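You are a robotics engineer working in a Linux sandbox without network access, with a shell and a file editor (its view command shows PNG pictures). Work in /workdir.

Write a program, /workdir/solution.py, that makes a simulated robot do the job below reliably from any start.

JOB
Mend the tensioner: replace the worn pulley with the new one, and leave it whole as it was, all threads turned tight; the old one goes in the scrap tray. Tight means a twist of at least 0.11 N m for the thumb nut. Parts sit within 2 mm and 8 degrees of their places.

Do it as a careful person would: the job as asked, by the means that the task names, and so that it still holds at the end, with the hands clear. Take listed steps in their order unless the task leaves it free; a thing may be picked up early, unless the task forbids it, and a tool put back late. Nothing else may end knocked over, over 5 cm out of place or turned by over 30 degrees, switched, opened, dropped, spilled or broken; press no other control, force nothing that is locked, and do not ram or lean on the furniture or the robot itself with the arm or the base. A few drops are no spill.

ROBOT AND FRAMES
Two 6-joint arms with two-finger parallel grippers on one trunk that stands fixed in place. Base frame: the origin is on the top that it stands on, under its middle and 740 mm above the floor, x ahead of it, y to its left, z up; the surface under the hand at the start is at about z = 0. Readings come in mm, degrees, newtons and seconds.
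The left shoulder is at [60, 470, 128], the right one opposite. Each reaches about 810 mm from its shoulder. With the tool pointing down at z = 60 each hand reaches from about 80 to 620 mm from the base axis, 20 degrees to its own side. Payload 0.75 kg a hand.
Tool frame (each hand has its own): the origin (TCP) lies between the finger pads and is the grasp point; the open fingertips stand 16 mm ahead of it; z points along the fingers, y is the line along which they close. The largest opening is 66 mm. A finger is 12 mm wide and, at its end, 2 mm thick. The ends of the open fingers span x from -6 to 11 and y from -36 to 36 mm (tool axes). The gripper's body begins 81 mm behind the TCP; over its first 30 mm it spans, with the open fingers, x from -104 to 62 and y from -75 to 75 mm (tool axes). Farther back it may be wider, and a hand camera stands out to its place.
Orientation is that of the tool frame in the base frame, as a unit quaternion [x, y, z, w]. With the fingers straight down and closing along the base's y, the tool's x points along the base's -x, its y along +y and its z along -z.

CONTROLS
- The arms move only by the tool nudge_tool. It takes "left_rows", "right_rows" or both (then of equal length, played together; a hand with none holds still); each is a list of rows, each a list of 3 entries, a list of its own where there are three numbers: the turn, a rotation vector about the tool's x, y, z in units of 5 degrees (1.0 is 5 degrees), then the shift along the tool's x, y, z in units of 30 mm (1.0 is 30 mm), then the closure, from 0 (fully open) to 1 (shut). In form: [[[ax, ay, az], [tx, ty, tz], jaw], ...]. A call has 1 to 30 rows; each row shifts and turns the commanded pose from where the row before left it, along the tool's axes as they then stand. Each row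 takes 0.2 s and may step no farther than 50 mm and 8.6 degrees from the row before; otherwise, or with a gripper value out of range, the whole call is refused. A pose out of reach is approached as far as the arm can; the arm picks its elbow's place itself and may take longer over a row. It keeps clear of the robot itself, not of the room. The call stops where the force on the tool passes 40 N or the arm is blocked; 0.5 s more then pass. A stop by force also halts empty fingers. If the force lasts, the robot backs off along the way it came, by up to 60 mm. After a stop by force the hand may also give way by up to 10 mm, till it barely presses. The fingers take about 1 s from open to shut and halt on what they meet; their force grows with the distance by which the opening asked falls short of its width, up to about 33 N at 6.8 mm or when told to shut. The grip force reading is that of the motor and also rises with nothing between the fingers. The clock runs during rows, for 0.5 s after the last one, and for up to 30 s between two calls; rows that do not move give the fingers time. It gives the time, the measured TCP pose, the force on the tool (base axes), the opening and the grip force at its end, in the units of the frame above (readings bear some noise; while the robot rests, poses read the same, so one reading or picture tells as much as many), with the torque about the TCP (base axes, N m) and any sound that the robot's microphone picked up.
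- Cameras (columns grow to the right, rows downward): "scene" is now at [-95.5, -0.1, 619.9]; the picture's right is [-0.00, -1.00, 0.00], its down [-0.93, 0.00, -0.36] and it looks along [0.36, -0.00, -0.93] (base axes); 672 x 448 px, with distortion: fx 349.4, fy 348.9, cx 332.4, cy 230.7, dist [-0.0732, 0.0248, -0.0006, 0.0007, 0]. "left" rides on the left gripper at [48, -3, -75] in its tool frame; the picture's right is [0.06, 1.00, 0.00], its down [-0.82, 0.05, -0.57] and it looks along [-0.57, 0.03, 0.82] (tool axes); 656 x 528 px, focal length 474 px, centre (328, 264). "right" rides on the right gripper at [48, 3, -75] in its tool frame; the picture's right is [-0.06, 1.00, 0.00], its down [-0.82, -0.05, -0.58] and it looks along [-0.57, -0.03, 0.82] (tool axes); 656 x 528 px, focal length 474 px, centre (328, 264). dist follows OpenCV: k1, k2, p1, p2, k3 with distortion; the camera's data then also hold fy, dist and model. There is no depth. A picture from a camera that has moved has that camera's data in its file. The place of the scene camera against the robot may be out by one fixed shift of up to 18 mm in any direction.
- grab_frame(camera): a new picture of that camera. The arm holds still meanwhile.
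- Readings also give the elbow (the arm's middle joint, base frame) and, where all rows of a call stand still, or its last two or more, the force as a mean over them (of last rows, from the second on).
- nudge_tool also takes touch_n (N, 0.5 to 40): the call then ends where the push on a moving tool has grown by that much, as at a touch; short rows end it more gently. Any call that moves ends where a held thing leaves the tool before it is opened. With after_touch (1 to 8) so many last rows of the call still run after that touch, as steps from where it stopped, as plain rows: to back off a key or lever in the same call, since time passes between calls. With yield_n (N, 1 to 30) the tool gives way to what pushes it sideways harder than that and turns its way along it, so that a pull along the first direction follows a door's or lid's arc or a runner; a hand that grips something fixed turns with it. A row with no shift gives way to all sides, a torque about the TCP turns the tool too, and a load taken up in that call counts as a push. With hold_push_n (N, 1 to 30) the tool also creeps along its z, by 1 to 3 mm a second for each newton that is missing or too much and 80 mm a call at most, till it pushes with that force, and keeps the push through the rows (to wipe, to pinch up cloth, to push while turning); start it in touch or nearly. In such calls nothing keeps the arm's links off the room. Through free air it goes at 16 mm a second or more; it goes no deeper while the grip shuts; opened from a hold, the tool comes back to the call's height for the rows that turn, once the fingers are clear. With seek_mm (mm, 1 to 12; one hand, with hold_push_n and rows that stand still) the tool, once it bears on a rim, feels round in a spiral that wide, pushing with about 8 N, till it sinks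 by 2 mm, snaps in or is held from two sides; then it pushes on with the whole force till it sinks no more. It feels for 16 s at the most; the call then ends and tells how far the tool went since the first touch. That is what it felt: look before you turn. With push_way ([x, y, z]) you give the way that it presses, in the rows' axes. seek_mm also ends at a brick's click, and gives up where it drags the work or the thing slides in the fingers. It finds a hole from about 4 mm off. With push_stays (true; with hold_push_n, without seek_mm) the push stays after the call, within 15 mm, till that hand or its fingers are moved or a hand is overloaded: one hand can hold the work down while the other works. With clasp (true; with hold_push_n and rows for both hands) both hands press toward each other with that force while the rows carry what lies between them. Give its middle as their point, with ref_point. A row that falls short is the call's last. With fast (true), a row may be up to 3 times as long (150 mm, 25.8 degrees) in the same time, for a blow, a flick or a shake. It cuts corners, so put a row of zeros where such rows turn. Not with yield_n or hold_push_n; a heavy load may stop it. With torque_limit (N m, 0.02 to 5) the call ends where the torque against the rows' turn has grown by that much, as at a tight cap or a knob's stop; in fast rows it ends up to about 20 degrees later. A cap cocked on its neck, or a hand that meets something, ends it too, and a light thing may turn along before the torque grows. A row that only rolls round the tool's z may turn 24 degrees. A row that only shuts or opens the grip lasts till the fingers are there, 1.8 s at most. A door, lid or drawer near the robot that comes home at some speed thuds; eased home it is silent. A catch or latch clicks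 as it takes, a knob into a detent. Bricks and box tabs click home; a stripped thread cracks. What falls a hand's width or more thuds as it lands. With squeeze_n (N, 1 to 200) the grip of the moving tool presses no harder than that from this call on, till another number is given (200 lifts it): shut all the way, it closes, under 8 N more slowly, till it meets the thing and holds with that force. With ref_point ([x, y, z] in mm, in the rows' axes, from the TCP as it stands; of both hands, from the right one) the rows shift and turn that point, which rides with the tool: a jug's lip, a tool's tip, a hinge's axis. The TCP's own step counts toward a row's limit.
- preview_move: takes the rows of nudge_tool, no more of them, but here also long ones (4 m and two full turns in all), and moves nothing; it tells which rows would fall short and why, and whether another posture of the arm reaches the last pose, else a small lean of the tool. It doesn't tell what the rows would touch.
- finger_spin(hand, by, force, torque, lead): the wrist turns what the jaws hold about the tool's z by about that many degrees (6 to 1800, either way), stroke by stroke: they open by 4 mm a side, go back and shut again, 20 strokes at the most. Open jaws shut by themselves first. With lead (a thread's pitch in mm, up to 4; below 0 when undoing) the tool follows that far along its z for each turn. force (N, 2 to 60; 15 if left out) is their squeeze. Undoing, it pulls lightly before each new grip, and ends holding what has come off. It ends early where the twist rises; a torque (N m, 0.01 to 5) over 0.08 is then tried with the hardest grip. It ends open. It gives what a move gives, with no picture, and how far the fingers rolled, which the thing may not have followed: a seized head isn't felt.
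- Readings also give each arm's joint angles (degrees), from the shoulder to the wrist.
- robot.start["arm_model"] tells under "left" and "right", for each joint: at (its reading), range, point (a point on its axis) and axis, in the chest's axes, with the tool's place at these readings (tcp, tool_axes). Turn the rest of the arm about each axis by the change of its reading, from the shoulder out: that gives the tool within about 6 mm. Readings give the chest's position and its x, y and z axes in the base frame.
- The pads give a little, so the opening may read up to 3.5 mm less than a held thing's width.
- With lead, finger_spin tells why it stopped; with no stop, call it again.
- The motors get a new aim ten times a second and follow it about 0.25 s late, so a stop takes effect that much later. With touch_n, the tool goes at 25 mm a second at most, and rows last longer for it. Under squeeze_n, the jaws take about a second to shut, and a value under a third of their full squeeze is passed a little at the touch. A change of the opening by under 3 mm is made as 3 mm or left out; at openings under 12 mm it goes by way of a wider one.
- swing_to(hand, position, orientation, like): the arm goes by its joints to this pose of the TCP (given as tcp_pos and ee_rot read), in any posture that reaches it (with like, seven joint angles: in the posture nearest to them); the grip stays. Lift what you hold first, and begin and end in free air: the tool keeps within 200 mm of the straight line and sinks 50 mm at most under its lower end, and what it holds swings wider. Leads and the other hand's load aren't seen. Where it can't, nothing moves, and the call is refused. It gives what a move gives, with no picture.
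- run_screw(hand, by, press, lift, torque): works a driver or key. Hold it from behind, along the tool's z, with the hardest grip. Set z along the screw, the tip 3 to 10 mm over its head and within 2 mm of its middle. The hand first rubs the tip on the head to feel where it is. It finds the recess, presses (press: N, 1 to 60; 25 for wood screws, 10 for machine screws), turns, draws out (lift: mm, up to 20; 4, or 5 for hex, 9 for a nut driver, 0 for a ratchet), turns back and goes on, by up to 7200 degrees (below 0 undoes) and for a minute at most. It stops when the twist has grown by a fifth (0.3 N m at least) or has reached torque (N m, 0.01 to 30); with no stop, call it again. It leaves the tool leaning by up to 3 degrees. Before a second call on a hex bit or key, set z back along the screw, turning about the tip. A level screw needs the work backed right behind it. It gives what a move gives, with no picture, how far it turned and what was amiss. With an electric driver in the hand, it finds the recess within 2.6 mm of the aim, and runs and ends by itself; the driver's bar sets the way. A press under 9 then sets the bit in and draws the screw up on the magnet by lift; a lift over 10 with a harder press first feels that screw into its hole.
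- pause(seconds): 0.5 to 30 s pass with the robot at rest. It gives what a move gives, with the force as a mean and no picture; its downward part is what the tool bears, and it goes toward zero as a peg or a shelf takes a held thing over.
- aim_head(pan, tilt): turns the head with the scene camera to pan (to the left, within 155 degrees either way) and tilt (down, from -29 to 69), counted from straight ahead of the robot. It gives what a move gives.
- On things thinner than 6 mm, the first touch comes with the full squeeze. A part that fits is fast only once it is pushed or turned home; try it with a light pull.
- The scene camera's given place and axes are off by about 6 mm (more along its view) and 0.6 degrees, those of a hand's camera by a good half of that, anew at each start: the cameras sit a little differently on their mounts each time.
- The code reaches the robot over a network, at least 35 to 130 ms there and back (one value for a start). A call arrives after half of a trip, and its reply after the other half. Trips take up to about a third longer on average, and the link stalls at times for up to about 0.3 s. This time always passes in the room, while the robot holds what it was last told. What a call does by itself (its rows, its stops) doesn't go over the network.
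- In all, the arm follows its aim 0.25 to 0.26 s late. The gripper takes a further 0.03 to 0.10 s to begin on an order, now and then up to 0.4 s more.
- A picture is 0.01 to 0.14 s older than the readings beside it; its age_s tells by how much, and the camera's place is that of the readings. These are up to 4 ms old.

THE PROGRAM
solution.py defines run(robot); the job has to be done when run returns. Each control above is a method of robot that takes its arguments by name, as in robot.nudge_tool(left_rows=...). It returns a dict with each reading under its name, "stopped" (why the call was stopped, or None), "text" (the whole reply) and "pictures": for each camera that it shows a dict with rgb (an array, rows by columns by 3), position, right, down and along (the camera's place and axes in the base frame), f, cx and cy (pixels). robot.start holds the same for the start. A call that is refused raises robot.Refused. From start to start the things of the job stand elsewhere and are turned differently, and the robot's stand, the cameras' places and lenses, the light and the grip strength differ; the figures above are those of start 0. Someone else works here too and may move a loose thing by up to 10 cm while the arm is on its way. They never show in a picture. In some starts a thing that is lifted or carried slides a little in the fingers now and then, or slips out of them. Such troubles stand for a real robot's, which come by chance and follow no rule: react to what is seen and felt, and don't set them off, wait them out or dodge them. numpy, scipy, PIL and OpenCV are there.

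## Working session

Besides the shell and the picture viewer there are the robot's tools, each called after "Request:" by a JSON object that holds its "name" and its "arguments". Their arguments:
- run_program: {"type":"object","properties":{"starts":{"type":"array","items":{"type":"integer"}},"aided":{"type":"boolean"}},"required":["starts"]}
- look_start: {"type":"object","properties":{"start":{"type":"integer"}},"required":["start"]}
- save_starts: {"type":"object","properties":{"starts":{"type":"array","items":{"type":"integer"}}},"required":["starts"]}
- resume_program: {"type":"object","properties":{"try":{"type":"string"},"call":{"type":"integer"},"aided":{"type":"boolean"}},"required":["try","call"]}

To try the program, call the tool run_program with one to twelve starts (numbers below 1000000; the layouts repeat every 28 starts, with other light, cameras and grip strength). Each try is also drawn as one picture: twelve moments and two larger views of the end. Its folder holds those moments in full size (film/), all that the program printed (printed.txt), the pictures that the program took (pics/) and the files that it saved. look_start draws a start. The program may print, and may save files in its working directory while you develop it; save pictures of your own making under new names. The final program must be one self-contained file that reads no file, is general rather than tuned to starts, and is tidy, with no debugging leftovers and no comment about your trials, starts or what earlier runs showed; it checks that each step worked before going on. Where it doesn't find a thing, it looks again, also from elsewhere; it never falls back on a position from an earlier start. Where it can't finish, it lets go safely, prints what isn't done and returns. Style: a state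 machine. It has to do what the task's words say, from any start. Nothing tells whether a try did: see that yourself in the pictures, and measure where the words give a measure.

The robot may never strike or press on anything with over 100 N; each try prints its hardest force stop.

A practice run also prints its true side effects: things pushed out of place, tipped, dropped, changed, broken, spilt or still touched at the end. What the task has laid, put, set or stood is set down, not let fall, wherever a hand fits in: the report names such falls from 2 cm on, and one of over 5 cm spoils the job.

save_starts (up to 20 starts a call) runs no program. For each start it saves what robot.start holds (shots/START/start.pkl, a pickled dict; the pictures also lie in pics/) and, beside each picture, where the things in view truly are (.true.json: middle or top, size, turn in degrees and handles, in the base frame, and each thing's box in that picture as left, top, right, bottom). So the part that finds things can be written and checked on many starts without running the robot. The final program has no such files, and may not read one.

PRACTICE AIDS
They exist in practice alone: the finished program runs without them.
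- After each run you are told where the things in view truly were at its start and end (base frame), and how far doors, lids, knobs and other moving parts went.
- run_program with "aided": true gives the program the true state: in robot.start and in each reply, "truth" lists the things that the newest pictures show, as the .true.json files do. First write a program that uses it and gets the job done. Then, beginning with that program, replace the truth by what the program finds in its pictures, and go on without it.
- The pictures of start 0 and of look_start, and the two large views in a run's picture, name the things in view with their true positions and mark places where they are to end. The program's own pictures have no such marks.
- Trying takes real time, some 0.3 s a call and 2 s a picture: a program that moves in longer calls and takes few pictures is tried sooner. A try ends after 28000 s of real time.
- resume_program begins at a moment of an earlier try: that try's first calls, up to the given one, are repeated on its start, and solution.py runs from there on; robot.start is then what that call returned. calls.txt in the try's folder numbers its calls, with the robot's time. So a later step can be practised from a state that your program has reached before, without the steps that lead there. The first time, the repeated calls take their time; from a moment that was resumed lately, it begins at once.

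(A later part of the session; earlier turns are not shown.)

```bash
cd /workdir/dev; cat src/a_geom.py src/b_shapes.py src/d_scene.py
```

```text
"""Mends the tensioner: swaps its worn pulley for the spare one.

The scene camera tells roughly where things stand.  Each hand camera then
fits edge models of the parts to its pictures, which gives the true pose of
the fingertips against the work; the arm's own readings only bridge the way
from one picture to the next.  Lengths are in mm, angles in degrees.
"""
from collections import Counter
from enum import Enum, auto

import cv2
import numpy as np
from scipy.spatial.transform import Rotation


# ------------------------------------------------------------------ poses

def turn(vector):
    """Rotation matrix of a rotation vector given in degrees."""
    return cv2.Rodrigues(np.radians(np.asarray(vector, float)))[0]


def turn_of(matrix):
    return Rotation.from_matrix(matrix).as_rotvec(degrees=True)


def pose(rotation=np.eye(3), place=(0, 0, 0)):
    result = np.eye(4)
    result[:3, :3] = rotation
    result[:3, 3] = place
    return result


def shift(x=0.0, y=0.0, z=0.0):
    return pose(place=(x, y, z))


def upright(place, yaw):
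    return pose(turn([0, 0, yaw]), place)


def downward(place, yaw):
    """Hand pose with the fingers down and the camera looking toward yaw."""
    return pose(turn([0, 0, yaw]) @ np.diag([-1.0, 1.0, -1.0]), place)


def inverse(frame):
    return np.linalg.inv(frame)


def apply(frame, points):
    return np.asarray(points, float) @ frame[:3, :3].T + frame[:3, 3]


def bearing(vector):
    return float(np.degrees(np.arctan2(vector[1], vector[0])))


def heading(yaw):
    return np.array([np.cos(np.radians(yaw)), np.sin(np.radians(yaw)), 0.0])


def wrap(angle, period=360.0):
    return (angle + period / 2) % period - period / 2


def length(vector):
    return float(np.linalg.norm(vector))


def tilt(frame):
    return float(np.degrees(np.arccos(min(abs(frame[2, 2]), 1))))


def nudged(frame, twist):
    """The frame shifted by twist[:3] and turned about its origin by twist[3:]."""
    return pose(turn(twist[3:]) @ frame[:3, :3], frame[:3, 3] + twist[:3])


def twist_between(start, end):
    return np.r_[end[:3, 3] - start[:3, 3], turn_of(end[:3, :3] @ start[:3, :3].T)]


# ------------------------------------------------------------ part models

STUD_X = 34.0
STUD_TOP = 66.0

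# Weights on a picture's planes that are higher inside an edge than outside.  The planes are
# red, green, blue, the brightest of these, and the logs of red over green and green over blue.
BRIGHT = np.array([1, 1, 1, 0, 0, 0]) / 3
DARK = -BRIGHT
BLACK = np.array([0, 0, 0, -1.2, 0, 0])
RED = np.array([0.7, -0.7, 0, 0, 0, 0])
GREEN = np.array([-1, 0.5, 0.25, 0, 0, 0])
YELLOW = np.array([0.3, 0.6, -1.1, 0, 0, 0])
BROWN = np.array([0.6, -0.6, 0, 0, 50, -25])
BRASS = np.array([0, 0.3, -0.3, 0, -40, 60])
ANY = np.zeros(6)

ALWAYS, FAR, NEAR = 0, -1, 1    # an edge counts always, or by the side its wall is on


def ring(radius, x=0.0, y=0.0, count=None):
    angle = np.linspace(0, 2 * np.pi, count or int(12 + 4 * np.mean(radius)), endpoint=False)
    return np.c_[x + radius * np.cos(angle), y + radius * np.sin(angle)]


def disc(radius, x=0.0, y=0.0):
    return lambda p: np.hypot(p[..., 0] - x, p[..., 1] - y) - radius


def slab(half_x, half_y, x=0.0, y=0.0):
    return lambda p: np.maximum(abs(p[..., 0] - x) - half_x, abs(p[..., 1] - y) - half_y)


def stadium(half_x, radius):
    return lambda p: np.hypot(np.maximum(abs(p[..., 0]) - half_x, 0), p[..., 1]) - radius


class Shape:
    """A part as the cameras see it: edge samples, and prisms that hide what is behind.

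    The origin is the middle of its underside.  It looks the same after a turn
    by its period; a round part has none.
    """

    def __init__(self, width, height, reach=None, period=0):
        self.width, self.height, self.period = width, height, period
        self.reach = reach or width / 2
        self.points, self.tangents, self.weights = (np.zeros((0, size)) for size in (3, 3, 6))
        self.sides = np.zeros(0)
        self.prisms = []

    def footprint(self, points):
        """Distance from the rectangle that the part takes up on the table."""
        return slab(max(np.sqrt(self.reach ** 2 - self.width ** 2 / 4), self.width / 2), self.width / 2)(points)

    def edge(self, points, tangents, z, weights, side=ALWAYS):
        count = len(points)
        tangents = tangents / np.linalg.norm(tangents, axis=1, keepdims=True)
        self.points = np.r_[self.points, np.c_[points, np.full(count, z)]]
        self.tangents = np.r_[self.tangents, np.c_[tangents, np.zeros(count)]]
        self.weights = np.r_[self.weights, np.tile(weights, (count, 1))]
        self.sides = np.r_[self.sides, np.full(count, side)]
        return self

    def loop(self, outline, *rest):
        """A closed outline with the material on its left."""
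        return self.edge(outline, np.roll(outline, -1, 0) - np.roll(outline, 1, 0), *rest)

    def hole(self, outline, *rest):
        return self.loop(outline[::-1], *rest)

    def box(self, half_x, half_y, y, spacing, *rest, corner=2.0):
        corners = np.array([[-1, -1], [1, -1], [1, 1], [-1, 1]]) * [half_x, half_y] + [0, y]
        for start, end in zip(corners, np.roll(corners, -1, 0)):
            span = length(end - start)
            along = np.linspace(corner, span - corner, int(span / spacing) + 2)[:, None] / span
            self.edge(start + along * (end - start), np.tile(end - start, (len(along), 1)), *rest)
        return self

    def prism(self, distance, bottom, top):
        self.prisms.append((distance, bottom, top))
        return self


def pulley_shape(flank, colour):
    """Twelve teeth; flank holds the radii from a tooth's tip to the next root."""
    def radius(angle):
        return np.interp(abs(wrap(angle - 15, 30)), np.linspace(0, 15, len(flank)), flank)

    def distance(p):
        return np.hypot(p[..., 0], p[..., 1]) - radius(np.degrees(np.arctan2(p[..., 1], p[..., 0])))

    shape = Shape(54, 8, 27, 60).prism(distance, 2.8, 4.8).prism(disc(12), 0, 8)
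    shape.loop(ring(radius(np.arange(144) * 2.5), count=144), 4.7, colour)
    for x, y in ring(15.5, count=6):
        shape.hole(ring(2.55, x, y, 12), 4.7, colour)
    return shape.hole(ring(9.08), 8, colour).hole(ring(3.32), 8, BRIGHT)


def tensioner_shape():
    shape = Shape(84, 22, 95, 360).prism(slab(85, 42), 0, 20.5).prism(slab(58, 11, 5), 22, 38)
    shape.box(84.86, 41.8, 0, 2.5, 20.7, GREEN, FAR)
    shape.box(31.1, 5.57, -33, 1.5, 22.2, BRIGHT, corner=1.0)
    shape.prism(disc(10.2, 70, 16), 22, 49).loop(ring(9.93, 70, 16), 49, DARK, FAR)
    for x in (-STUD_X, STUD_X):
        shape.prism(disc(3, x), 41, STUD_TOP - 1).loop(ring(7.85, x), 40.7, BRIGHT)
        shape.loop(ring(2.03, x), STUD_TOP, ANY).loop(ring(3, x), STUD_TOP - 1, ANY, FAR)
    return shape.loop(ring(4.5, 70, 16), 52, BRIGHT)


def plate_shape():
    end = ring(12.1, count=48)[np.arange(-12, 13)] + [STUD_X, 0]
    side = np.c_[np.linspace(STUD_X, -STUD_X, 36)[1:-1], np.full(34, 12.1)]
    shape = Shape(24, 4, 46, 180).prism(stadium(STUD_X, 12), 0, 4)
    shape.loop(np.r_[end, side, -end, -side], 4, ANY)
    for x in (-STUD_X, STUD_X):
        shape.hole(ring(3.42, x), 4, ANY)
    return shape


def nut_shape():
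    shape = Shape(21.5, 13).prism(disc(10.7), 4.5, 12.6)
    shape.loop(ring(10.85), 12.55, BLACK, FAR).loop(ring(10.8), 4.5, BLACK, NEAR)
    return shape.hole(ring(3.28), 13.05, BRIGHT)


def cover_shape():
    shape = Shape(20, 4).prism(disc(9.8), 0.6, 3.5)
    shape.loop(ring(9.88), 3.5, BRASS, FAR).loop(ring(9.8), 0.6, BRASS, NEAR)
    return shape.hole(ring(3.6), 3.9, YELLOW, FAR)


def tray_shape():
    shape = Shape(100, 25, 82, 180).prism(lambda p: abs(slab(62, 47)(p)) - 3, 0, 24)
    return shape.box(65, 50, 0, 2.5, 24.5, YELLOW, FAR, corner=16)


TENSIONER = tensioner_shape()
BOARD = Shape(110, 8, 78, 90).prism(slab(55, 55), 0, 8).prism(disc(6), 8, 23)
TRAY = tray_shape()
PULLEY = pulley_shape([27.33, 27.06, 26.01, 24.04, 22.17, 21.25, 20.98], RED)
WORN_PULLEY = pulley_shape([26.3, 25.3, 23.18, 21.73, 21.03, 20.72, 20.63], BROWN)
PLATE = plate_shape()
NUT = nut_shape()
COVER = cover_shape()


class Body:
    def __init__(self, name, shape, frame=None):
        self.name, self.shape, self.frame = name, shape, frame

    @property
    def place(self):
        return self.frame[:3, 3]


# ----------------------------------------------------------- scene camera

class Overview:
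    """The table from above, drawn from one picture of the scene camera."""

    CELL = 2.0
    CORNER = np.array([-80.0, -480.0])
    CELLS = (260, 480)

    def __init__(self, picture):
        self.picture = picture
        self.grid = self.CORNER + self.CELL * np.indices(self.CELLS).transpose(1, 2, 0)
        self.rgb = cv2.GaussianBlur(picture["rgb"].astype(np.float32), (0, 0), 0.7)
        self.table = np.zeros(3)
        middle = slab(120, 330, 120, 0)(self.grid) < 0
        self.table = np.nanmedian(self.tones(0)[:, middle], axis=1)

    def tones(self, height):
        """Red over green, green over blue and brightness at that height, as logs against the table's."""
        picture = self.picture
        axes = np.c_[picture["right"], picture["down"], picture["along"]]
        local = (np.dstack([self.grid, np.full(self.CELLS, height)]) - picture["position"]) @ axes
        ray = local[..., :2] / local[..., 2:]
        square = (ray ** 2).sum(-1, keepdims=True)
        k1, k2 = picture.get("dist", (0, 0))[:2]
        spots = (ray * (1 + k1 * square + k2 * square ** 2) * [picture["f"], picture.get("fy", picture["f"])]
                 + [picture["cx"], picture["cy"]] - 0.5)
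        logs = np.log(sample(self.rgb, spots) + 6)
        logs[((spots < 0) | (spots > self.rgb.shape[1::-1])).any(-1)] = np.nan
        red, green, blue = logs.transpose(2, 0, 1)
        return np.array([red - green, green - blue, (red + green) / 2]) - self.table[:, None, None]

    def coloured(self, colour, height):
        redness, yellowness, light = self.tones(height)
        return {"green": (redness < -0.19) & (yellowness > -0.33),
                "blue": (redness < -0.3) & (yellowness < -0.55),
                "yellow": (yellowness > 0.5) & (redness < 0.25),
                "red": (redness > 0.6) & (yellowness < 0.35),
                "table": (abs(redness) < 0.09) & (abs(redness + yellowness) < 0.15) & (light > -0.8)}[colour]

    def rectangle(self, colour, height, long, short):
        """Pose of the rectangle of that colour and size that has table around it, or None."""
        mask = cv2.morphologyEx(self.coloured(colour, height).astype(np.uint8), cv2.MORPH_OPEN, np.ones((3, 3)))
        evidence = mask.astype(np.float32) - self.coloured("table", height)
        offsets = np.dstack([*(np.indices((111, 111)) - 55) * self.CELL, np.zeros((111, 111))])
        outline, best = slab(long / 2, short / 2), (0.85, None)
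        for yaw in range(0, 180, 6):
            distance = outline(offsets @ turn([0, 0, yaw]))
            inside, border = distance < 0, (distance > 4) & (distance < 14)
            scores = cv2.filter2D(evidence, -1, inside / inside.sum() - border / border.sum())
            if scores.max() > best[0]:
                best = (scores.max(), upright((*self.grid.reshape(-1, 2)[scores.argmax()], 0), yaw))
        if best[1] is None:
            return None
        points = self.within(best[1], mask > 0, long / 2 + 14, short / 2 + 14)
        if len(points) * self.CELL ** 2 < 0.15 * long * short:
            return None
        middle, _, yaw = cv2.minAreaRect(points[:, :2].astype(np.float32))
        return best[1] @ upright((*middle, 0), np.clip(wrap(yaw, 90), -6, 6))

    def within(self, frame, mask, half_x, half_y):
        """The masked cells near the frame's origin, in its axes."""
        local = apply(inverse(frame), np.c_[self.grid[mask], np.zeros(mask.sum())])
        return local[slab(half_x, half_y)(local) < 0]

    def tensioner(self, last=None):
        """Its pose, with x toward the one red pulley, or the way it last pointed."""
        frame = self.rectangle("green", 16, 170, 84)
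        if frame is None:
            return None
        if last is not None:
            return frame @ upright((0, 0, 0), 180 * (frame[:, 0] @ last[:, 0] < 0))
        red = self.within(frame, self.coloured("red", 46), 80, 40)
        return frame @ upright((0, 0, 0), 180 * (red[:, 0].mean() < 0)) if len(red) > 40 else None

    def board(self):
        return self.rectangle("blue", 6, 110, 110)

    def tray(self):
        return self.rectangle("yellow", 16, 130, 100)

    def taken(self, ignored=(), margin=0):
        """The cells that are not bare table, save for those of the ignored bodies."""
        mask = ~self.coloured("table", 0)
        for body in ignored:
            local = apply(inverse(body.frame), np.dstack([self.grid, np.zeros(self.CELLS)]))
            mask &= body.shape.footprint(local) > margin
        return cv2.morphologyEx(mask.astype(np.uint8), cv2.MORPH_OPEN, np.ones((3, 3)))

    def bulky(self, ignored):
        """The cells at and beside large things, which may be tall."""
        mask = cv2.morphologyEx(self.taken(ignored, 25), cv2.MORPH_CLOSE, np.ones((11, 11)))
        return cv2.dilate(cv2.erode(mask, np.ones((17, 17))), np.ones((17, 51)))

    def strays(self, known):
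        """The places of small things other than the known bodies."""
        _, _, stats, middles = cv2.connectedComponentsWithStats(self.taken(known, 8))
        areas = stats[:, cv2.CC_STAT_AREA] * self.CELL ** 2
        return self.CORNER + self.CELL * middles[(areas > 120) & (areas < 5000), ::-1]

    def depth_in(self, mask):
        """A function that tells how far inside the mask points lie."""
        depth = cv2.distanceTransform(np.pad(mask[1:-1, 1:-1], 1), cv2.DIST_L2, 5) * self.CELL
        return lambda points: sample(depth, ((points[..., :2] - self.CORNER) / self.CELL)[..., ::-1])
```

```bash
cd /workdir/dev; cat src/c_view.py; cat dbg.py lg.sh calls.py moved.py
```

```text
# ------------------------------------------------------------ hand camera

def sample(image, spots):
    flat = spots.reshape(len(spots), -1, 2).astype(np.float32)
    values = cv2.remap(image, flat, None, cv2.INTER_LINEAR, borderMode=cv2.BORDER_REPLICATE)
    return values.reshape(spots.shape[:-1] + image.shape[2:])


def finger_outline(opening, side):
    """Corners of a finger's outline, in the frame of the fingertips' middle."""
    corners = np.array([[14.9, 16.15, -32], [8.66, 1.43, 0], [8.66, -0.1, 0],
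                        [-1.34, -0.1, 0], [-19.5, 5.02, -50]])
    corners[:, 1] = side * (corners[:, 1] + opening / 2)
    return corners


def finger_shape(opening):
    points, tangents = [], []
    for side in (-1, 1):
        corners = finger_outline(opening, side)
        for index, along in ((0, np.linspace(0.25, 0.97, 24)), (1, np.linspace(0.35, 0.65, 2)),
                             (2, np.linspace(0.12, 0.88, 10)), (3, np.linspace(0.04, 1, 24))):
            step = corners[index + 1] - corners[index]
            points += [corners[index] + part * step for part in along]
            tangents += [-side * step / length(step)] * len(along)
    shape = Shape(opening, 0)
    shape.points, shape.tangents = np.array(points), -np.array(tangents)
    shape.weights, shape.sides = np.tile(DARK, (len(points), 1)), np.zeros(len(points))
    return shape


class View:
    """One picture of a hand camera, with the hand pose that it is held to be taken from."""

    def __init__(self, picture, hand_pose, mount, opening=None):
        self.rgb = picture["rgb"].astype(np.float32)
        self.focal = picture["f"]
        self.centre = np.array([picture["cx"], picture["cy"]]) - 0.5
        self.frame, self.mount = hand_pose, mount
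        self.blurred = {}
        self.free = np.zeros(self.rgb.shape[:2], np.float32)
        self.free[4:-4, 4:-4] = 1
        if opening is not None:
            self.mask_fingers(opening)

    def planes(self, blur):
        if blur not in self.blurred:
            rgb = cv2.GaussianBlur(self.rgb, (0, 0), blur)
            self.blurred[blur] = np.dstack([rgb, rgb.max(2), -np.diff(np.log(rgb + 8))])
        return self.blurred[blur]

    def mask_fingers(self, opening):
        for side in (-1, 1):
            corners = finger_outline(opening, side)
            corners[0] += 0.3 * (corners[1] - corners[0])
            corners[4] += 0.3 * (corners[4] - corners[3])
            corners = np.r_[corners, corners[[4, 0]] + [0, side * 150, 0]]
            self.mask(self.project(apply(self.frame, corners)))

    def mask_body(self, body):
        self.mask(cv2.convexHull(self.project(apply(body.frame, body.shape.points)).astype(np.float32)))

    def mask(self, outline):
        outline = [outline.round().astype(np.int32)]
        cv2.fillPoly(self.free, outline, 0)
        cv2.polylines(self.free, outline, True, 0, 7)

    @property
    def camera(self):
        return self.frame @ self.mount

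    def project(self, points):
        local = apply(inverse(self.camera), points)
        return local[..., :2] / np.maximum(local[..., 2:], 1.0) * self.focal + self.centre

    def spots_and_normals(self, points, tangents):
        spots = self.project(points)
        along = self.project(points + 0.05 * tangents) - spots
        along /= np.linalg.norm(along, axis=-1, keepdims=True) + 1e-9
        return spots, np.stack([-along[..., 1], along[..., 0]], -1)

    def hidden(self, points, bodies, own=None):
        result = np.zeros(len(points), bool)
        for body in bodies:
            into = inverse(body.frame)
            local, eye = apply(into, points), apply(into, self.camera[:3, 3])
            margin = -0.4 if body is own else 0.7
            for distance, bottom, top in body.shape.prisms:
                levels = np.linspace(bottom, top, 2 + int((top - bottom) / 5))[:, None]
                part = (levels - local[:, 2]) / (eye[2] - local[:, 2] + 1e-9)
                crossing = local + part[..., None] * (eye - local)
                result |= ((part > 0.004) & (part < 1) & (distance(crossing) < margin)).any(0)
        return result

    def facing(self, body, others):
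        """Indices of the edge samples that no part hides."""
        shape = body.shape
        toward = apply(inverse(body.frame), self.camera[:3, 3]) - shape.points
        wall = toward[:, 0] * shape.tangents[:, 1] - toward[:, 1] * shape.tangents[:, 0]
        bodies = [body] + [other for other in others if other is not body]
        hidden = self.hidden(apply(body.frame, shape.points), bodies, body)
        return np.flatnonzero((shape.sides * wall >= 0) & ~hidden)

    def find_edges(self, body, others, span):
        """Looks for each edge sample along its normal, up to span pixels to each side."""
        shape, index = body.shape, self.facing(body, others)
        spots, normals = self.spots_and_normals(apply(body.frame, shape.points[index]),
                                                shape.tangents[index] @ body.frame[:3, :3].T)
        seen = sample(self.free, spots) > 0.99 if len(index) else np.zeros(0, bool)
        index, spots, normals = index[seen], spots[seen], normals[seen]
        if not len(index):
            return index, spots, normals, np.zeros(0)
        steps = np.arange(-span - 1.5, span + 1.6, 0.5)
        line = spots[:, None] + steps[:, None] * normals[:, None]
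        across = normals[:, None, ::-1] * [1, -1]
        profile = sum(sample(self.planes(0.7), line + k * across) for k in (-1.2, 0, 1.2)) / 3
        shade = np.sqrt(np.maximum(110 / (profile[..., 3:4].mean(1, keepdims=True) + 8), 1))
        drop = (profile[:, :-4] - profile[:, 4:]) * shade
        weights = shape.weights[index]
        strength = np.where(weights.any(1)[:, None], np.einsum("nkc,nc->nk", drop, weights),
                            np.linalg.norm(drop[..., :3], axis=2) / np.sqrt(3))
        before, here, after = strength[:, :-2], strength[:, 1:-1], strength[:, 2:]
        steps = steps[3:-3]
        peaks = np.where((here >= before) & (here > after) & (here > 3), here, 0)
        best = (np.arange(len(index)), (peaks * np.exp(-(steps / span) ** 2)).argmax(1))
        bend = np.minimum(before[best] - 2 * here[best] + after[best], -1e-6)
        offset = steps[best[1]] + 0.5 * np.clip((before[best] - after[best]) / (2 * bend), -1, 1)
        trust = peaks[best] ** 2 / (peaks[best] ** 2 + 8.0 ** 2)
        return index, spots + offset[:, None] * normals, normals, trust

    def support(self, body, others=()):
        """Share of the body's visible edge samples that the picture bears out, and their count."""
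        index, spots, normals, trust = self.find_edges(body, others, 3)
        if not len(index):
            return 0.0, 0
        miss = ((self.project(apply(body.frame, body.shape.points[index])) - spots) * normals).sum(1)
        return float(np.mean((abs(miss) < 1.5) & (trust > 0.2))), len(index)

    def fit(self, bodies, loose, others=(), spans=(7, 4, 2.5)):
        """Moves what is loose until the bodies' edges lie on those of the picture.

        loose maps bodies, or this view for the hand, to the spread of their present
        pose (three shifts, three turns).  Returns the spread that is left for each.
        """
        movers = list(loose)
        starts = [mover.frame for mover in movers]
        prior = 1 / np.maximum(np.concatenate([loose[mover] for mover in movers]), 1e-3) ** 2
        twists = np.zeros(len(prior))
        for span in spans:
            found = [self.find_edges(body, [*bodies, *others], span) for body in bodies]
            for scale in (span / 2, span / 3, span / 4):
                normal, pull = np.diag(prior), prior * twists
                for body, (index, spots, normals, trust) in zip(bodies, found):
                    points = apply(body.frame, body.shape.points[index])
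                    miss = ((self.project(points) - spots) * normals).sum(1)
                    slope = self.slope(points, normals)
                    rows = np.zeros((len(index), len(prior)))
                    for k, mover in enumerate(movers):
                        if mover is body or mover is self:
                            lever = np.radians(np.cross(points - mover.frame[:3, 3], slope))
                            rows[:, 6 * k:6 * k + 6] = np.c_[slope, lever] * (1 if mover is body else -1)
                    weight = trust / (1 + (miss / scale) ** 2) ** 2
                    normal = normal + rows.T @ (rows * weight[:, None])
                    pull = pull + rows.T @ (weight * miss)
                twists = twists - np.linalg.solve(normal, pull)
                for mover, start, twist in zip(movers, starts, twists.reshape(-1, 6)):
                    mover.frame = nudged(start, twist)
        return dict(zip(movers, np.sqrt(np.diag(np.linalg.inv(normal))).reshape(-1, 6)))

    def slope(self, points, normals):
        """Pixels along the normals for each mm that the points move."""
        local = apply(inverse(self.camera), points)
        depthwise = -(normals * local[:, :2]).sum(1) / local[:, 2]
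        return np.c_[normals, depthwise] * (self.focal / local[:, 2:]) @ self.camera[:3, :3].T

    def match(self, bodies, moves, blur, others=()):
        """How well the bodies' edges fit the picture after each of the rigid moves."""
        image = self.planes(blur)
        moves, total, count = np.asarray(moves), 0.0, 0
        for body in bodies:
            shape, index = body.shape, self.facing(body, [*bodies, *others])
            index = index[::1 + len(index) // 130]
            if not len(index):
                continue
            frames = moves @ body.frame
            rotations = frames[:, :3, :3].transpose(0, 2, 1)
            spots, normals = self.spots_and_normals(shape.points[index] @ rotations + frames[:, None, :3, 3],
                                                    shape.tangents[index] @ rotations)
            inner, outer = spots - 1.3 * blur * normals, spots + 1.3 * blur * normals
            drop = sample(image, inner) - sample(image, outer)
            weights = shape.weights[index]
            strength = np.where(weights.any(1), (drop * weights).sum(-1), np.linalg.norm(drop[..., :3], axis=-1) / 3)
            seen = sample(self.free, inner) * sample(self.free, outer)
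            total = total + (np.tanh(strength / 20) * seen).sum(1)
            count += len(index)
        return total / max(count, 1) + np.zeros(len(moves))

    def search(self, bodies, reach, yaws=(0,), lifts=(0,), step=2.5, others=()):
        """The rigid move of the bodies, within reach sideways, that fits the picture best."""
        middle = shift(*bodies[0].frame[:3, 3])
        offsets = np.arange(-round(reach / step), round(reach / step) + 1) * step
        slides = np.array([shift(x, y) for x in offsets for y in offsets if np.hypot(x, y) <= reach + step / 2])
        blur = max(1, round(0.9 * step * self.focal / length(middle[:3, 3] - self.camera[:3, 3])) / 2)
        best = (-np.inf, None)
        for lift in lifts:
            for yaw in yaws:
                moves = slides @ (middle @ upright((0, 0, lift), yaw) @ inverse(middle))
                scores = self.match(bodies, moves, blur, others)
                if scores.max() > best[0]:
                    best = (scores.max(), moves[scores.argmax()])
        return best[1]



# ---- debug hooks (dev builds only)
import pickle,time,traceback
np.set_printoptions(precision=2,suppress=True,linewidth=200)
DBG=dict(n=0,log=[],t=0,truth=None,pics=0)
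LOGF=open('log.txt','w');_print=print
def P(*a): _print(f"[{DBG['t']:.0f}s c{DBG['n']} p{DBG['pics']}]",*a,file=LOGF,flush=True)
def print(*a,**k): P('!!',*a);_print(f"[{DBG['t']:.0f}s c{DBG['n']}]",*a)
_call=Arm.call
def call(self,control,**k):
    q0=self.joints.copy()
    x=_call(self,control,**k);DBG['n']+=1;DBG['t']=x.get('t',DBG['t'])
    if x.get('truth'): DBG['truth']=x['truth']
    if control=='grab_frame': DBG['pics']+=1
    DBG['log'].append(dict(c=control,side=self.side,k={a:b for a,b in k.items() if 'rows' not in a},q0=q0,q=self.joints.copy(),aim=None if self.aim is None else self.aim.copy(),x={a:b for a,b in x.items() if a not in('pictures','text')},frame=self.frame.copy(),n=DBG['n']))
    extra={a:b for a,b in x.items() if not a.startswith(('left','right','chest','head','taken','stops so')) and a not in('t','text','pictures','truth','every row is in reach') and b is not None}
    if extra and control!='preview_move': P(control,self.side,{a:b for a,b in k.items() if 'rows' not in a},{a:b for a,b in extra.items() if not a.startswith('stopped in')},'F',self.force,'open',self.opening)
    return x
Arm.call=call
VIEWS=[]
_view=Arm.view
def view(self,*a,**k):
    flush();v=_view(self,*a,**k);v.meta=dict(i=DBG['pics'],side=self.side,opening=self.opening,q=self.joints.copy(),prior=self.frame.copy(),truth=DBG['truth'],n=DBG['n']);v.seen={};DBG['view']=v;return v
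Arm.view=view
_support=View.support
def support(self,body,others=()):
    r=_support(self,body,others)
    if hasattr(self,'seen'):
        i,u,n,t=self.find_edges(body,others,3);p=self.project(apply(body.frame,body.shape.points[i]))
        self.seen[body.name]=dict(rel=inverse(self.frame)@body.frame,sup=r,pts=p,ok=(abs(((p-u)*n).sum(1))<1.3)&(t>.2))
    return r
View.support=support
def flush():
    v=DBG.pop('view',None)
    if v is not None: VIEWS.append(dict(v.meta,mount=v.mount,frame=v.frame,seen=v.seen))
def sup(v): return ' '.join(f"{k[:6]}:{s['sup'][0]:.2f}/{s['sup'][1]}" for k,s in v.seen.items() if s['sup'][1])
_trim=Arm.trim
def trim(self,tw,tol):
    P('  trim',tw);return _trim(self,tw,tol)
Arm.trim=trim
def hook(cls,name,after=None,before=None):
    f=getattr(cls,name)
    def g(self,*a,**k):
        b=before(self,*a,**k) if before else None
        try: r=f(self,*a,**k)
        except Trouble as e:
            if after and 'view' in DBG: P('  FAIL',name,e,sup(DBG['view']))
            raise
        if after: after(self,r,b,*a,**k)
        return r
    setattr(cls,name,g)
hook(Workbench,'sight',lambda s,v,b,arm,*a,**k:P('  sight',twist_between(b,inverse(s.base.frame)@arm.frame),sup(v),*(('held',twist_between(s.seat(arm.held,0),arm.held.frame),'grip',arm.grip[:3,3],round(tilt(arm.grip),1),'F',arm.force) if arm.held else ())),lambda s,arm,*a,**k:inverse(s.base.frame)@arm.frame)
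hook(Workbench,'view_from',lambda s,v,b,arm:arm.held and v.support(arm.held))
hook(Workbench,'gauge',lambda s,r,b,v,p,*a:P('  gauge',p.name,r,f'rise {p.rise:.2f} yaw {p.yaw:.1f}',np.array(v.seen[p.name]['sup'])))
hook(Workbench,'locate',lambda s,r,b,v,p,*a,**k:P('  locate',p.name,p.place,twist_between(b,p.frame),sup(v)),lambda s,v,p,*a,**k:p.frame)
hook(Workbench,'detect',lambda s,r,b,v,p,spot:P('  detect',p.name,spot,r,p.place,round(tilt(p.frame)),np.array(v.support(p))))
hook(Arm,'set_jaws',lambda s,r,b,*a:P('  jaws',a,s.opening,s.force))
hook(Arm,'touch_down',lambda s,r,b,*a:P('  touch',r,f'{b:.1f}->{s.frame[2,3]:.1f}',s.force),lambda s,*a:s.frame[2,3])
hook(Arm,'spin',lambda s,r,b,*a,**k:s.jaw==1 and P('  spin',a,k,r,f'rolled {b-s.roll(s.frame):.1f} tq {s.torque:.2f} open {s.opening}',s.force),lambda s,*a,**k:s.roll(s.frame))
SNAP={}
def snapshot(j):
    bodies=[j.base,j.board,j.tray,*j.parts];ix=lambda b:None if b is None else bodies.index(b)
    return pickle.dumps(dict(b=[{k:v for k,v in vars(b).items() if k!='shape'} for b in bodies],a=[dict({k:v for k,v in vars(a).items() if k not in('robot','chain','calibration','slack','held')},held=ix(a.held),cal=(a.calibration.state,a.calibration.covariance),sl=a.slack.drift,ch=vars(a.chain)) for a in j.arms],arm=j.arms.index(j.arm),part=ix(j.part),missing=ix(j.missing)))
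def enter(name):
    def f(j):
        P('STATE',name,j.part and j.part.name,j.arm.side) if name!='choose' else None
        SNAP[DBG['n']]=(name,snapshot(j))
    return f
for st in State:
    if st is not State.DONE: hook(Job,st.name.lower(),None,enter(st.name.lower()))
_run=run
def resumed(robot):
    import base64,zlib
    R=pickle.loads(zlib.decompress(base64.b64decode(RESUME)));S=pickle.loads(R['snap']);now=robot.start
    class Fake:
        start=R['start'];Refused=robot.Refused
        def __getattr__(s,k): return getattr(robot,k)
    j=Job(Fake());bodies=[j.base,j.board,j.tray,*j.parts];at=lambda i:None if i is None else bodies[i]
    for b,d in zip(bodies,S['b']): vars(b).update(d)
    for a,d in zip(j.arms,S['a']):
        a.calibration.state,a.calibration.covariance=d.pop('cal');a.slack.drift=d.pop('sl');d.pop('ch');d['held']=at(d['held']);vars(a).update(d)
    j.arm,j.part,j.missing=j.arms[S['arm']],at(S['part']),at(S['missing'])
    j.chart(Overview(R['scene']));DBG['n']=R['n'];DBG['start']=R['start']
    j.run(State[R['state'].upper()])
hook(Workbench,'chart',None,lambda s,sc:DBG.update(scene=sc.picture))
def run(robot):
    DBG['start']=dict(robot.start,pictures={k:{a:b for a,b in v.items() if a!='rgb'} for k,v in robot.start.get('pictures',{}).items()})
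    try: resumed(robot) if 'RESUME' in globals() else _run(robot)
    except Exception as e: traceback.print_exc(file=LOGF);print('CRASH',repr(e))
    flush();pickle.dump(dict(log=DBG['log'],views=VIEWS,snap=SNAP,start=DBG['start'],scene=DBG.get('scene')),open('dbg.pkl','wb'))
    print('END')
#!/bin/sh
# lg.sh RUN N [pattern]: last N log lines (from the pattern on: first N)
f=/workdir/runs/$1/log.txt
if [ -n "$3" ]; then awk "/$3/{f=1} f" $f | head -$2; else tail -$2 $f; fi | sed 's/  */ /g' | cut -c1-230
#!/usr/bin/env python3
# calls.py RUN a b
import pickle,sys,numpy as np,show
np.set_printoptions(precision=1,suppress=True,linewidth=200)
D=pickle.load(open(show.rundir(sys.argv[1])+'/dbg.pkl','rb'))
for e in D['log']:
    if int(sys.argv[2])<=e['n']<=int(sys.argv[3]) and e['c'] not in('preview_move','grab_frame'):
        f=e['frame'];print(e['n'],e['c'][:5],e['side'][0],f[:3,3],'yaw %.0f tilt %.0f'%(np.degrees(np.arctan2(-f[1,0],-f[0,0])),np.degrees(np.arccos(-f[2,2]))),e['x'].get(e['side']+'_force'),e['x'].get(e['side']+'_opening'),'lead',e['aim']-e['q'])
#!/usr/bin/env python3
# moved.py RUN name... : when did these things move (aided runs)
import sys,pickle,numpy as np,show
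D=pickle.load(open(show.rundir(sys.argv[1])+'/dbg.pkl','rb'));last={}
for v in D['views']:
    for t in v['truth'] or []:
        if 'centre' in t and any(n in t['name'] for n in sys.argv[2:]):
            c=t['centre'][:2]+[t.get('yaw')]
            if t['name'] in last and last[t['name']][0]!=c:
                st=[s[0] for n,s in D['snap'].items() if n<v['n']][-1]
                print(t['name'],last[t['name']],'->',c,'p',v['i'],'c',v['n'],st,v['side'])
            last[t['name']]=(c,v['i'])
```

```bash
cd /workdir/dev; for r in 024_start19 024_start3 024_start15; do echo == $r; python3 moved.py $r tensioner | cut -c1-170 | tail -30; done; echo; python3 moved.py 024_start11 cover nut plate | cut -c1-170 | tail; cat ../runs/024_start11/printed.txt
```

```text
== 024_start19
tensioner arm ([164.0, 37.0, -114.0], 104) -> [180.0, 48.0, -119.0] p 105 c 500 screw_down left
tensioner arm ([180.0, 48.0, -119.0], 105) -> [196.0, 59.0, -122.0] p 106 c 518 screw_down left
tensioner arm ([196.0, 59.0, -122.0], 120) -> [195.0, 59.0, -123.0] p 121 c 598 screw_down left
tensioner arm ([195.0, 59.0, -123.0], 126) -> [195.0, 60.0, -123.0] p 127 c 661 tighten left
== 024_start3
tensioner arm ([184.0, 30.0, -69.0], 111) -> [192.0, 33.0, -74.0] p 112 c 539 screw_down left
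tensioner arm ([192.0, 33.0, -74.0], 112) -> [199.0, 38.0, -79.0] p 113 c 557 screw_down left
tensioner arm ([199.0, 38.0, -79.0], 132) -> [198.0, 38.0, -79.0] p 133 c 698 tighten left
== 024_start15
tensioner arm ([158.0, -5.0, -137.0], 102) -> [163.0, -8.0, -141.0] p 103 c 502 screw_down left
tensioner arm ([163.0, -8.0, -141.0], 113) -> [163.0, -8.0, -140.0] p 114 c 543 mount right

thumb nut ([151.0, -132.0, -143.0], 87) -> [-10.0, 233.0, -170.0] p 88 c 435 search left
thumb nut ([-10.0, 233.0, -170.0], 88) -> [151.0, -132.0, -143.0] p 88 c 435 search left
bearing cover ([152.0, -27.0, -81.0], 88) -> [-61.0, 266.0, -143.0] p 90 c 450 search left
bearing cover ([-61.0, 266.0, -143.0], 90) -> [152.0, -27.0, -81.0] p 90 c 450 search left
thumb nut ([151.0, -132.0, -143.0], 88) -> [-10.0, 233.0, -170.0] p 90 c 450 search left
thumb nut ([-10.0, 233.0, -170.0], 90) -> [151.0, -132.0, -143.0] p 90 c 450 search left
bearing cover ([152.0, -27.0, -81.0], 90) -> [-61.0, 266.0, -143.0] p 91 c 453 search left
bearing cover ([-61.0, 266.0, -143.0], 91) -> [152.0, -27.0, -81.0] p 91 c 453 search left
thumb nut ([151.0, -132.0, -143.0], 90) -> [-10.0, 233.0, -170.0] p 91 c 453 search left
thumb nut ([-10.0, 233.0, -170.0], 91) -> [151.0, -132.0, -143.0] p 91 c 453 search left
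[475s c318] PICK_UP: the bearing cover is not in sight
[502s c336] SEARCH: the left arm stopped: stopped in row 15 (left hand): the arm was blocked (upper arm on something outside); the commanded pose is now the measured one
[528s c354] SEARCH: the left arm stopped: stopped in row 15 (left hand): the arm was blocked (upper arm on something outside); the commanded pose is now the measured one
[554s c372] SEARCH: the left arm stopped: stopped in row 15 (left hand): the arm was blocked (upper arm on something outside); the commanded pose is now the measured one
[580s c390] SEARCH: the left arm stopped: stopped in row 15 (left hand): the arm was blocked (upper arm on something outside); the commanded pose is now the measured one
[606s c408] SEARCH: the left arm stopped: stopped in row 15 (left hand): the arm was blocked (upper arm on something outside); the commanded pose is now the measured one
[632s c426] SEARCH: the left arm stopped: stopped in row 15 (left hand): the arm was blocked (upper arm on something outside); the commanded pose is now the measured one
[659s c444] SEARCH: the left arm stopped: stopped in row 15 (left hand): the arm was blocked (upper arm on something outside); the commanded pose is now the measured one
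[686s c462] SEARCH: the left arm stopped: stopped in row 15 (left hand): the arm was blocked (upper arm on something outside); the commanded pose is now the measured one
[691s c465] Not done: the bearing cover is not in its final state, the side plate is not in its final state, the first thumb nut is not in its final state, the second thumb nut is not in its final state
[691s c465] END
```

```bash
cd /workdir/dev; python3 calls.py 024_start19 486 520; ./lg.sh 024_start19 40 ' c48[4-9] '
```

```text
486 nudge l [167.8  63.3  61.5] yaw 80 tilt 0 [1.0, -4.2, 0.9] 34.0 lead [ 0.  -1.1 -0.2 -0.1  0.2  0.1]
487 nudge l [167.6  63.8  61.2] yaw 80 tilt 1 [1.5, -4.1, 1.9] 20.5 lead [-0.  -1.2 -0.2  0.   0.1  0.4]
488 nudge l [167.7  62.7  61.1] yaw -53 tilt 1 [-0.8, -2.9, -0.8] 21.3 lead [ 0.  -1.2 -0.3 -0.1  0.3 -0.3]
489 nudge l [168.1  63.2  61.1] yaw -54 tilt 1 [0.9, -2.0, -0.4] 34.3 lead [-0.  -1.2 -0.3  0.2  0.2 -0.1]
490 nudge l [167.9  63.9  61.1] yaw 80 tilt 0 [0.2, -1.1, -0.6] 34.3 lead [ 0.  -1.1 -0.3  0.1  0.2  0.3]
492 nudge l [167.6  62.2  63.7] yaw 80 tilt 0 [1.9, -9.2, -0.8] 34.3 lead [ 0.  -1.9 -0.3  0.1  0.1  0.1]
493 nudge l [167.3  64.3  61.8] yaw 80 tilt 0 [-0.3, 4.3, -0.1] 34.3 lead [ 0.  -0.1 -0.3  0.   0.1  0.3]
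494 nudge l [167.2  63.   61.7] yaw 80 tilt 0 [1.7, -3.2, 1.1] 34.3 lead [-0.  -1.  -0.4 -0.1 -0.   0.4]
495 nudge l [167.3  63.   61.8] yaw 80 tilt 0 [0.7, -1.4, 0.3] 21.1 lead [-0.1 -1.  -0.3  0.2 -0.   0.2]
496 nudge l [171.   71.2  60.9] yaw -66 tilt 2 [-1.0, 5.1, 0.5] 3.5 lead [ 0.5 -0.9 -0.7  0.6 -1.4 -0. ]
497 swing l [172.2  72.6  61.1] yaw -66 tilt 2 [0.1, 1.7, -0.4] 0.0 lead [ 0.1 -1.1 -0.4  0.2 -0.2 -0.1]
498 nudge l [171.7  72.4  61. ] yaw -66 tilt 2 [0.4, -0.1, -0.2] 34.0 lead [ 0.1 -1.1 -0.4  0.2 -0.2 -0.3]
499 nudge l [157.   63.7  62.1] yaw 79 tilt 1 [-7.3, -11.8, -0.6] 33.5 lead [-1.5 -1.1 -0.2 -1.4  0.7  1.6]
501 nudge l [162.9  65.1  63.2] yaw 81 tilt 2 [-11.7, -16.9, 1.2] 32.1 lead [-2.7 -2.1  0.5 -1.8  0.1  0.4]
502 nudge l [163.   65.2  63.2] yaw 80 tilt 2 [-16.2, -5.9, 3.5] 32.4 lead [-2.8  0.3 -0.3 -2.2  1.1  0.6]
503 nudge l [163.1  65.3  63.3] yaw 80 tilt 2 [-17.8, -7.2, 5.0] 32.1 lead [-3.   0.3 -0.2 -2.4  1.1  1. ]
504 nudge l [164.3  66.4  63.2] yaw 81 tilt 2 [-16.8, -5.1, 5.1] 32.1 lead [-3.   0.3 -0.1 -2.5  1.   1.2]
505 nudge l [164.3  66.4  63.2] yaw 81 tilt 2 [-17.0, -7.3, 4.6] 32.1 lead [-3.1  0.4 -0.2 -2.7  1.2  1.3]
506 nudge l [164.6  66.5  63.2] yaw 81 tilt 2 [-18.2, -8.7, 7.7] 31.9 lead [-3.3  0.5 -0.2 -2.9  1.3  1.4]
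507 nudge l [176.2  72.7  63.5] yaw 82 tilt 1 [-12.7, -3.2, 8.2] 32.4 lead [-2.   0.5 -0.  -2.2  0.5  1.1]
508 nudge l [176.5  72.3  63.4] yaw 83 tilt 1 [-13.6, -3.2, 9.9] 32.1 lead [-2.2  0.8 -0.3 -2.3  0.3  0.3]
509 nudge l [176.6  72.3  63.3] yaw 83 tilt 1 [-16.7, 0.7, 10.8] 31.9 lead [-2.4  0.8 -0.2 -2.5  0.1 -0.1]
510 nudge l [176.7  72.4  63.3] yaw 83 tilt 1 [-17.6, -2.0, 12.8] 31.6 lead [-2.6  0.9 -0.2 -2.6  0.1  0. ]
511 nudge l [177.   72.6  63.1] yaw 82 tilt 1 [-19.8, 2.2, 13.0] 31.3 lead [-2.7  1.  -0.2 -2.7 -0.   0.2]
512 nudge l [177.1  72.6  63.1] yaw 82 tilt 1 [-20.9, -0.7, 12.4] 31.3 lead [-2.9  1.  -0.2 -2.9 -0.1  0.4]
513 nudge l [177.1  72.6  63.1] yaw 82 tilt 1 [-19.6, -2.2, 14.8] 31.3 lead [-3.1  1.1 -0.2 -3.1 -0.1  0.4]
514 swing l [176.1  72.   63.4] yaw 83 tilt 1 [-0.1, -1.2, 0.3] 33.8 lead [-0.1 -1.1 -0.3 -0.1 -0.1 -0.3]
515 nudge l [175.2  73.2  86.6] yaw 83 tilt 1 [0.5, 1.0, -5.0] 34.0 lead [-0.1 -2.  -1.1  0.1  0.4  0.1]
516 swing l [175.2  73.2  86.6] yaw 83 tilt 1 [0.2, 0.7, -1.2] 34.0 lead [ 0.  -1.1 -0.3  0.  -0.1  0. ]
517 nudge l [187.   72.5  84.2] yaw 83 tilt 0 [0.9, -1.5, 4.2] 38.1 lead [ 0.  -0.   0.  -0.  -0.   0.1]
519 nudge l [204.1  82.5  84.4] yaw 86 tilt 0 [0.2, -0.7, 2.9] 38.1 lead [-0.1 -0.3  0.5  0.2 -0.7  0.2]
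[685s c484 p103] sight [0.06 0.04 0.14 0.17 0.01 0.04] tensio:1.00/149 good p:1.00/4 new pu:0.92/76 side p:0.92/49 first :0.88/80
[685s c484 p103] gauge first thumb nut True rise 0.67 yaw 0.0 [ 0.88 80. ]
[685s c484 p103] trim [-0.44 -1.35 0.56 -0.36 -0.66 -0.11]
[689s c487 p103] jaws (0, 10) 20.5 [ 1.5 -4.1 1.9]
[693s c488 p103] spin (np.float64(133.60054407987303),) {'torque_limit': 0.22} None rolled 132.8 tq 0.14 open 21.3 [-0.8 -2.9 -0.8]
[694s c489 p103] jaws (34,) 34.3 [ 0.9 -2. -0.4]
[696s c491 p104] sight [-0.16 -0.24 0.1 0.09 -0.01 0.04] tensio:1.00/150 good p:1.00/4 new pu:0.94/77 side p:0.92/50 first :0.88/81
[696s c491 p104] gauge first thumb nut True rise 0.71 yaw 0.0 [ 0.88 81. ]
[696s c491 p104] trim [-0.43 -0.86 0.95 -0.32 -0.07 -0.09]
[697s c492 p104] trim [-0.33 1. -1.51 0.37 -0.12 -0.05]
[698s c493 p104] trim [ 0.03 -1.1 0.43 -0.37 -0.31 0.27]
[701s c495 p104] jaws (0, 10) 21.1 [ 0.7 -1.4 0.3]
[704s c496 p104] nudge_tool left {'torque_limit': 0.22} {'stopped': 'stopped in row 8 (left hand): the held thing left the tool; the commanded pose is now the measured one'} F [-1. 5.1 0.5] open 3.5
[705s c497 p104] spin (np.float64(146.70368543990958),) {'torque_limit': 0.22} stopped in row 8 (left hand): the held thing left the tool; the commanded pose is now the measured one rolled 146.9 tq -0.02 open 0.0 [ 0.1 1.7 -0.4]
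[706s c498 p104] jaws (34,) 34.0 [ 0.4 -0.1 -0.2]
[709s c500 p105] sight [ 17.8 -10.9 -0.03 -0.09 0.08 4.84] tensio:1.00/183 good p:0.88/33 new pu:0.90/78 side p:0.63/59 first :1.00/14
[709s c500 p105] gauge first thumb nut True rise 0.19 yaw 0.0 [ 1. 14.]
[709s c500 p105] STATE tighten first thumb nut left
[709s c500 p105] trim [28.62 10.97 -1.4 -0.43 -1.1 4.12]
[711s c501 p105] trim [22.73 9.58 -2.52 1.28 -1.15 2.15]
[712s c502 p105] trim [22.69 9.44 -2.52 1.44 -1.33 2.48]
[713s c503 p105] trim [22.59 9.34 -2.62 1.44 -1.33 2.48]
[714s c504 p105] trim [21.33 8.29 -2.54 1.19 -1.4 2.32]
[715s c505 p105] trim [21.33 8.29 -2.54 1.19 -1.4 2.32]
[716s c506 p105] trim [21.04 8.19 -2.54 1.19 -1.4 2.16]
[717s c507 p105] trim [ 9.42 1.96 -2.77 0.17 -0.94 0.69]
[718s c508 p105] trim [ 9.17 2.3 -2.74 0.33 -0.78 -0.04]
[719s c509 p105] trim [ 9.07 2.3 -2.64 0.33 -0.78 -0.04]
[720s c510 p105] trim [ 8.97 2.21 -2.64 0.34 -0.78 0.2 ]
[721s c511 p105] trim [ 8.64 2.08 -2.44 0.26 -0.69 0.45]
[722s c512 p105] trim [ 8.54 2.08 -2.44 0.26 -0.69 0.45]
[723s c513 p105] !! TIGHTEN: the left hand does not get into place
[723s c513 p105] STATE recover first thumb nut left
[726s c516 p105] STATE screw_down first thumb nut left
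[728s c518 p106] sight [17.75 -9.95 0.06 -0.17 -0.02 2.95] tensio:1.00/192 good p:1.00/30 new pu:0.95/82 side p:0.98/59 first :0.89/65
[728s c518 p106] gauge first thumb nut True rise 0.42 yaw 0.0 [ 0.91 64. ]
[731s c520 p107] sight [ 0.04 -0.05 0.01 -0.12 -0.08 0.04] tensio:1.00/166 good p:1.00/15 new pu:1.00/115 side p:0.93/54 first :0.96/80
[731s c520 p107] gauge first thumb nut True rise 0.43 yaw 0.0 [ 0.96 80. ]
[734s c522 p108] sight [ 0.03 0.02 -0.04 -0.12 0.03 -0.03] tensio:1.00/128 good p:1.00/17 new pu:0.98/85 side p:0.93/57 first :0.80/80
[734s c522 p108] gauge first thumb nut True rise 0.45 yaw 0.0 [ 0.8 80. ]
```

```bash
cd /workdir/dev; for r in 024_start3 024_start15; do echo == $r; grep -E "spin|gauge (first|second)|STATE|!!" ../runs/$r/log.txt | awk '/STATE screw_down/{f=1} f' | grep -v "spin (10\|spin (4" | sed 's/  */ /g; s/np.float64//; s/{.torque_limit.: 0.22}//' | cut -c1-150 | head -26 | tail -16; done; echo; for r in ../runs/024_start* ../runs/023_start*; do echo -n "$(basename $r): "; grep -E "gauge (first|second)|is tight" $r/log.txt | grep -B1 "is tight" | grep gauge | awk '{printf "%s ", $10}'; echo; done
```

```text
== 024_start3
[664s c499 p106] spin (310.0,)  None rolled 309.7 tq 0.04 open 20.4 [ 1.6 -2.3 0.7]
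[669s c503 p107] gauge first thumb nut True rise 2.28 yaw -0.0 [ 0.91 80. ]
[675s c505 p107] spin (310.0,)  None rolled 309.7 tq 0.03 open 21.4 [ 0.5 -5.1 0.5]
[680s c508 p108] gauge first thumb nut True rise 1.40 yaw -0.0 [ 0.81 80. ]
[688s c512 p108] spin (310.0,)  None rolled 309.2 tq 0.08 open 20.6 [ 1.1 -1.9 0.3]
[694s c516 p109] gauge first thumb nut True rise 0.66 yaw -0.0 [ 0.85 80. ]
[700s c520 p109] spin ((129.52263173401104),)  None rolled 128.6 tq 0.14 open 19.8 [-2.9 4.2 1.6]
[704s c524 p110] gauge first thumb nut True rise 0.70 yaw -0.0 [ 0.86 78. ]
[710s c528 p110] spin ((142.53858510961987),)  None rolled 141.7 tq 0.14 open 20.6 [ 0.7 1.5 -0.2]
[714s c532 p111] gauge first thumb nut True rise 0.71 yaw -0.0 [ 0.81 80. ]
[721s c536 p111] spin ((146.87564362908614),)  stopped in row 7 (left hand): the held thing left the tool; the commanded pose is now the measured one 
[724s c539 p112] gauge first thumb nut True rise 0.83 yaw -0.0 [ 0.89 19. ]
[738s c552 p112] !! SCREW_DOWN: the left hand does not get into place
[738s c552 p112] STATE recover first thumb nut left
[741s c555 p112] STATE screw_down first thumb nut left
[743s c557 p113] gauge first thumb nut True rise 0.44 yaw -0.0 [ 0.91 80. ]
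== 024_start15
[682s c475 p99] spin (310.0,)  None rolled 309.8 tq 0.02 open 21.5 [ 3.1 -8.6 4.6]
[687s c478 p100] gauge first thumb nut True rise 2.29 yaw 0.0 [ 0.88 80. ]
[694s c481 p100] spin (310.0,)  None rolled 309.6 tq 0.06 open 20.5 [ 0.9 -4.6 -0.3]
[699s c484 p101] gauge first thumb nut True rise 1.44 yaw 0.0 [ 0.86 80. ]
[706s c487 p101] spin (310.0,)  None rolled 309.5 tq 0.14 open 21.5 [-1.8 3.7 0.2]
[712s c490 p102] gauge first thumb nut True rise 0.63 yaw 0.0 [ 0.8 80. ]
[719s c494 p102] spin ((118.20851301101567),)  None rolled 117.5 tq 0.14 open 6.5 [-2.1 5.5 7.7]
[722s c496 p102] !! SCREW_DOWN: the left arm stopped: stopped in row 1 (left hand): the held thing left the tool; the commanded pose is now the measur
[722s c496 p102] STATE recover first thumb nut left
[726s c500 p102] STATE screw_down first thumb nut left
[733s c502 p103] gauge first thumb nut True rise -0.27 yaw 0.0 [ 0.82 80. ]
[735s c504 p104] gauge first thumb nut True rise -0.27 yaw 0.0 [ 0.8 80. ]
[738s c506 p105] gauge first thumb nut True rise -0.01 yaw 0.0 [ 0.78 80. ]
[738s c506 p105] STATE tighten first thumb nut left
[752s c519 p106] gauge first thumb nut True rise -0.07 yaw 0.0 [ 0.76 80. ]
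[752s c519 p106] !! The first thumb nut is tight at 0.26 N m.

024_start1: 0.44 0.22 
024_start10: 0.53 0.25 
024_start11: 
024_start15: -0.07 0.30 
024_start19: 0.42 0.09 
024_start2: 0.15 0.03 
024_start22: 0.29 0.17 
024_start24: 0.18 0.04 
024_start3: 0.28 0.15 
024_start4: 0.24 0.10 
024_start6: -0.01 0.03 
024_start9: 0.01 0.09 
023_start1: 
023_start11: 
023_start13: 0.30 0.24 
023_start14: 0.38 0.37 
023_start16: 0.22 0.07 
023_start18: 0.43 0.16 
023_start19: 
023_start20: 0.22 0.19 
023_start21: -0.05 0.14 
023_start23: 
023_start8: 
023_start9: 
```

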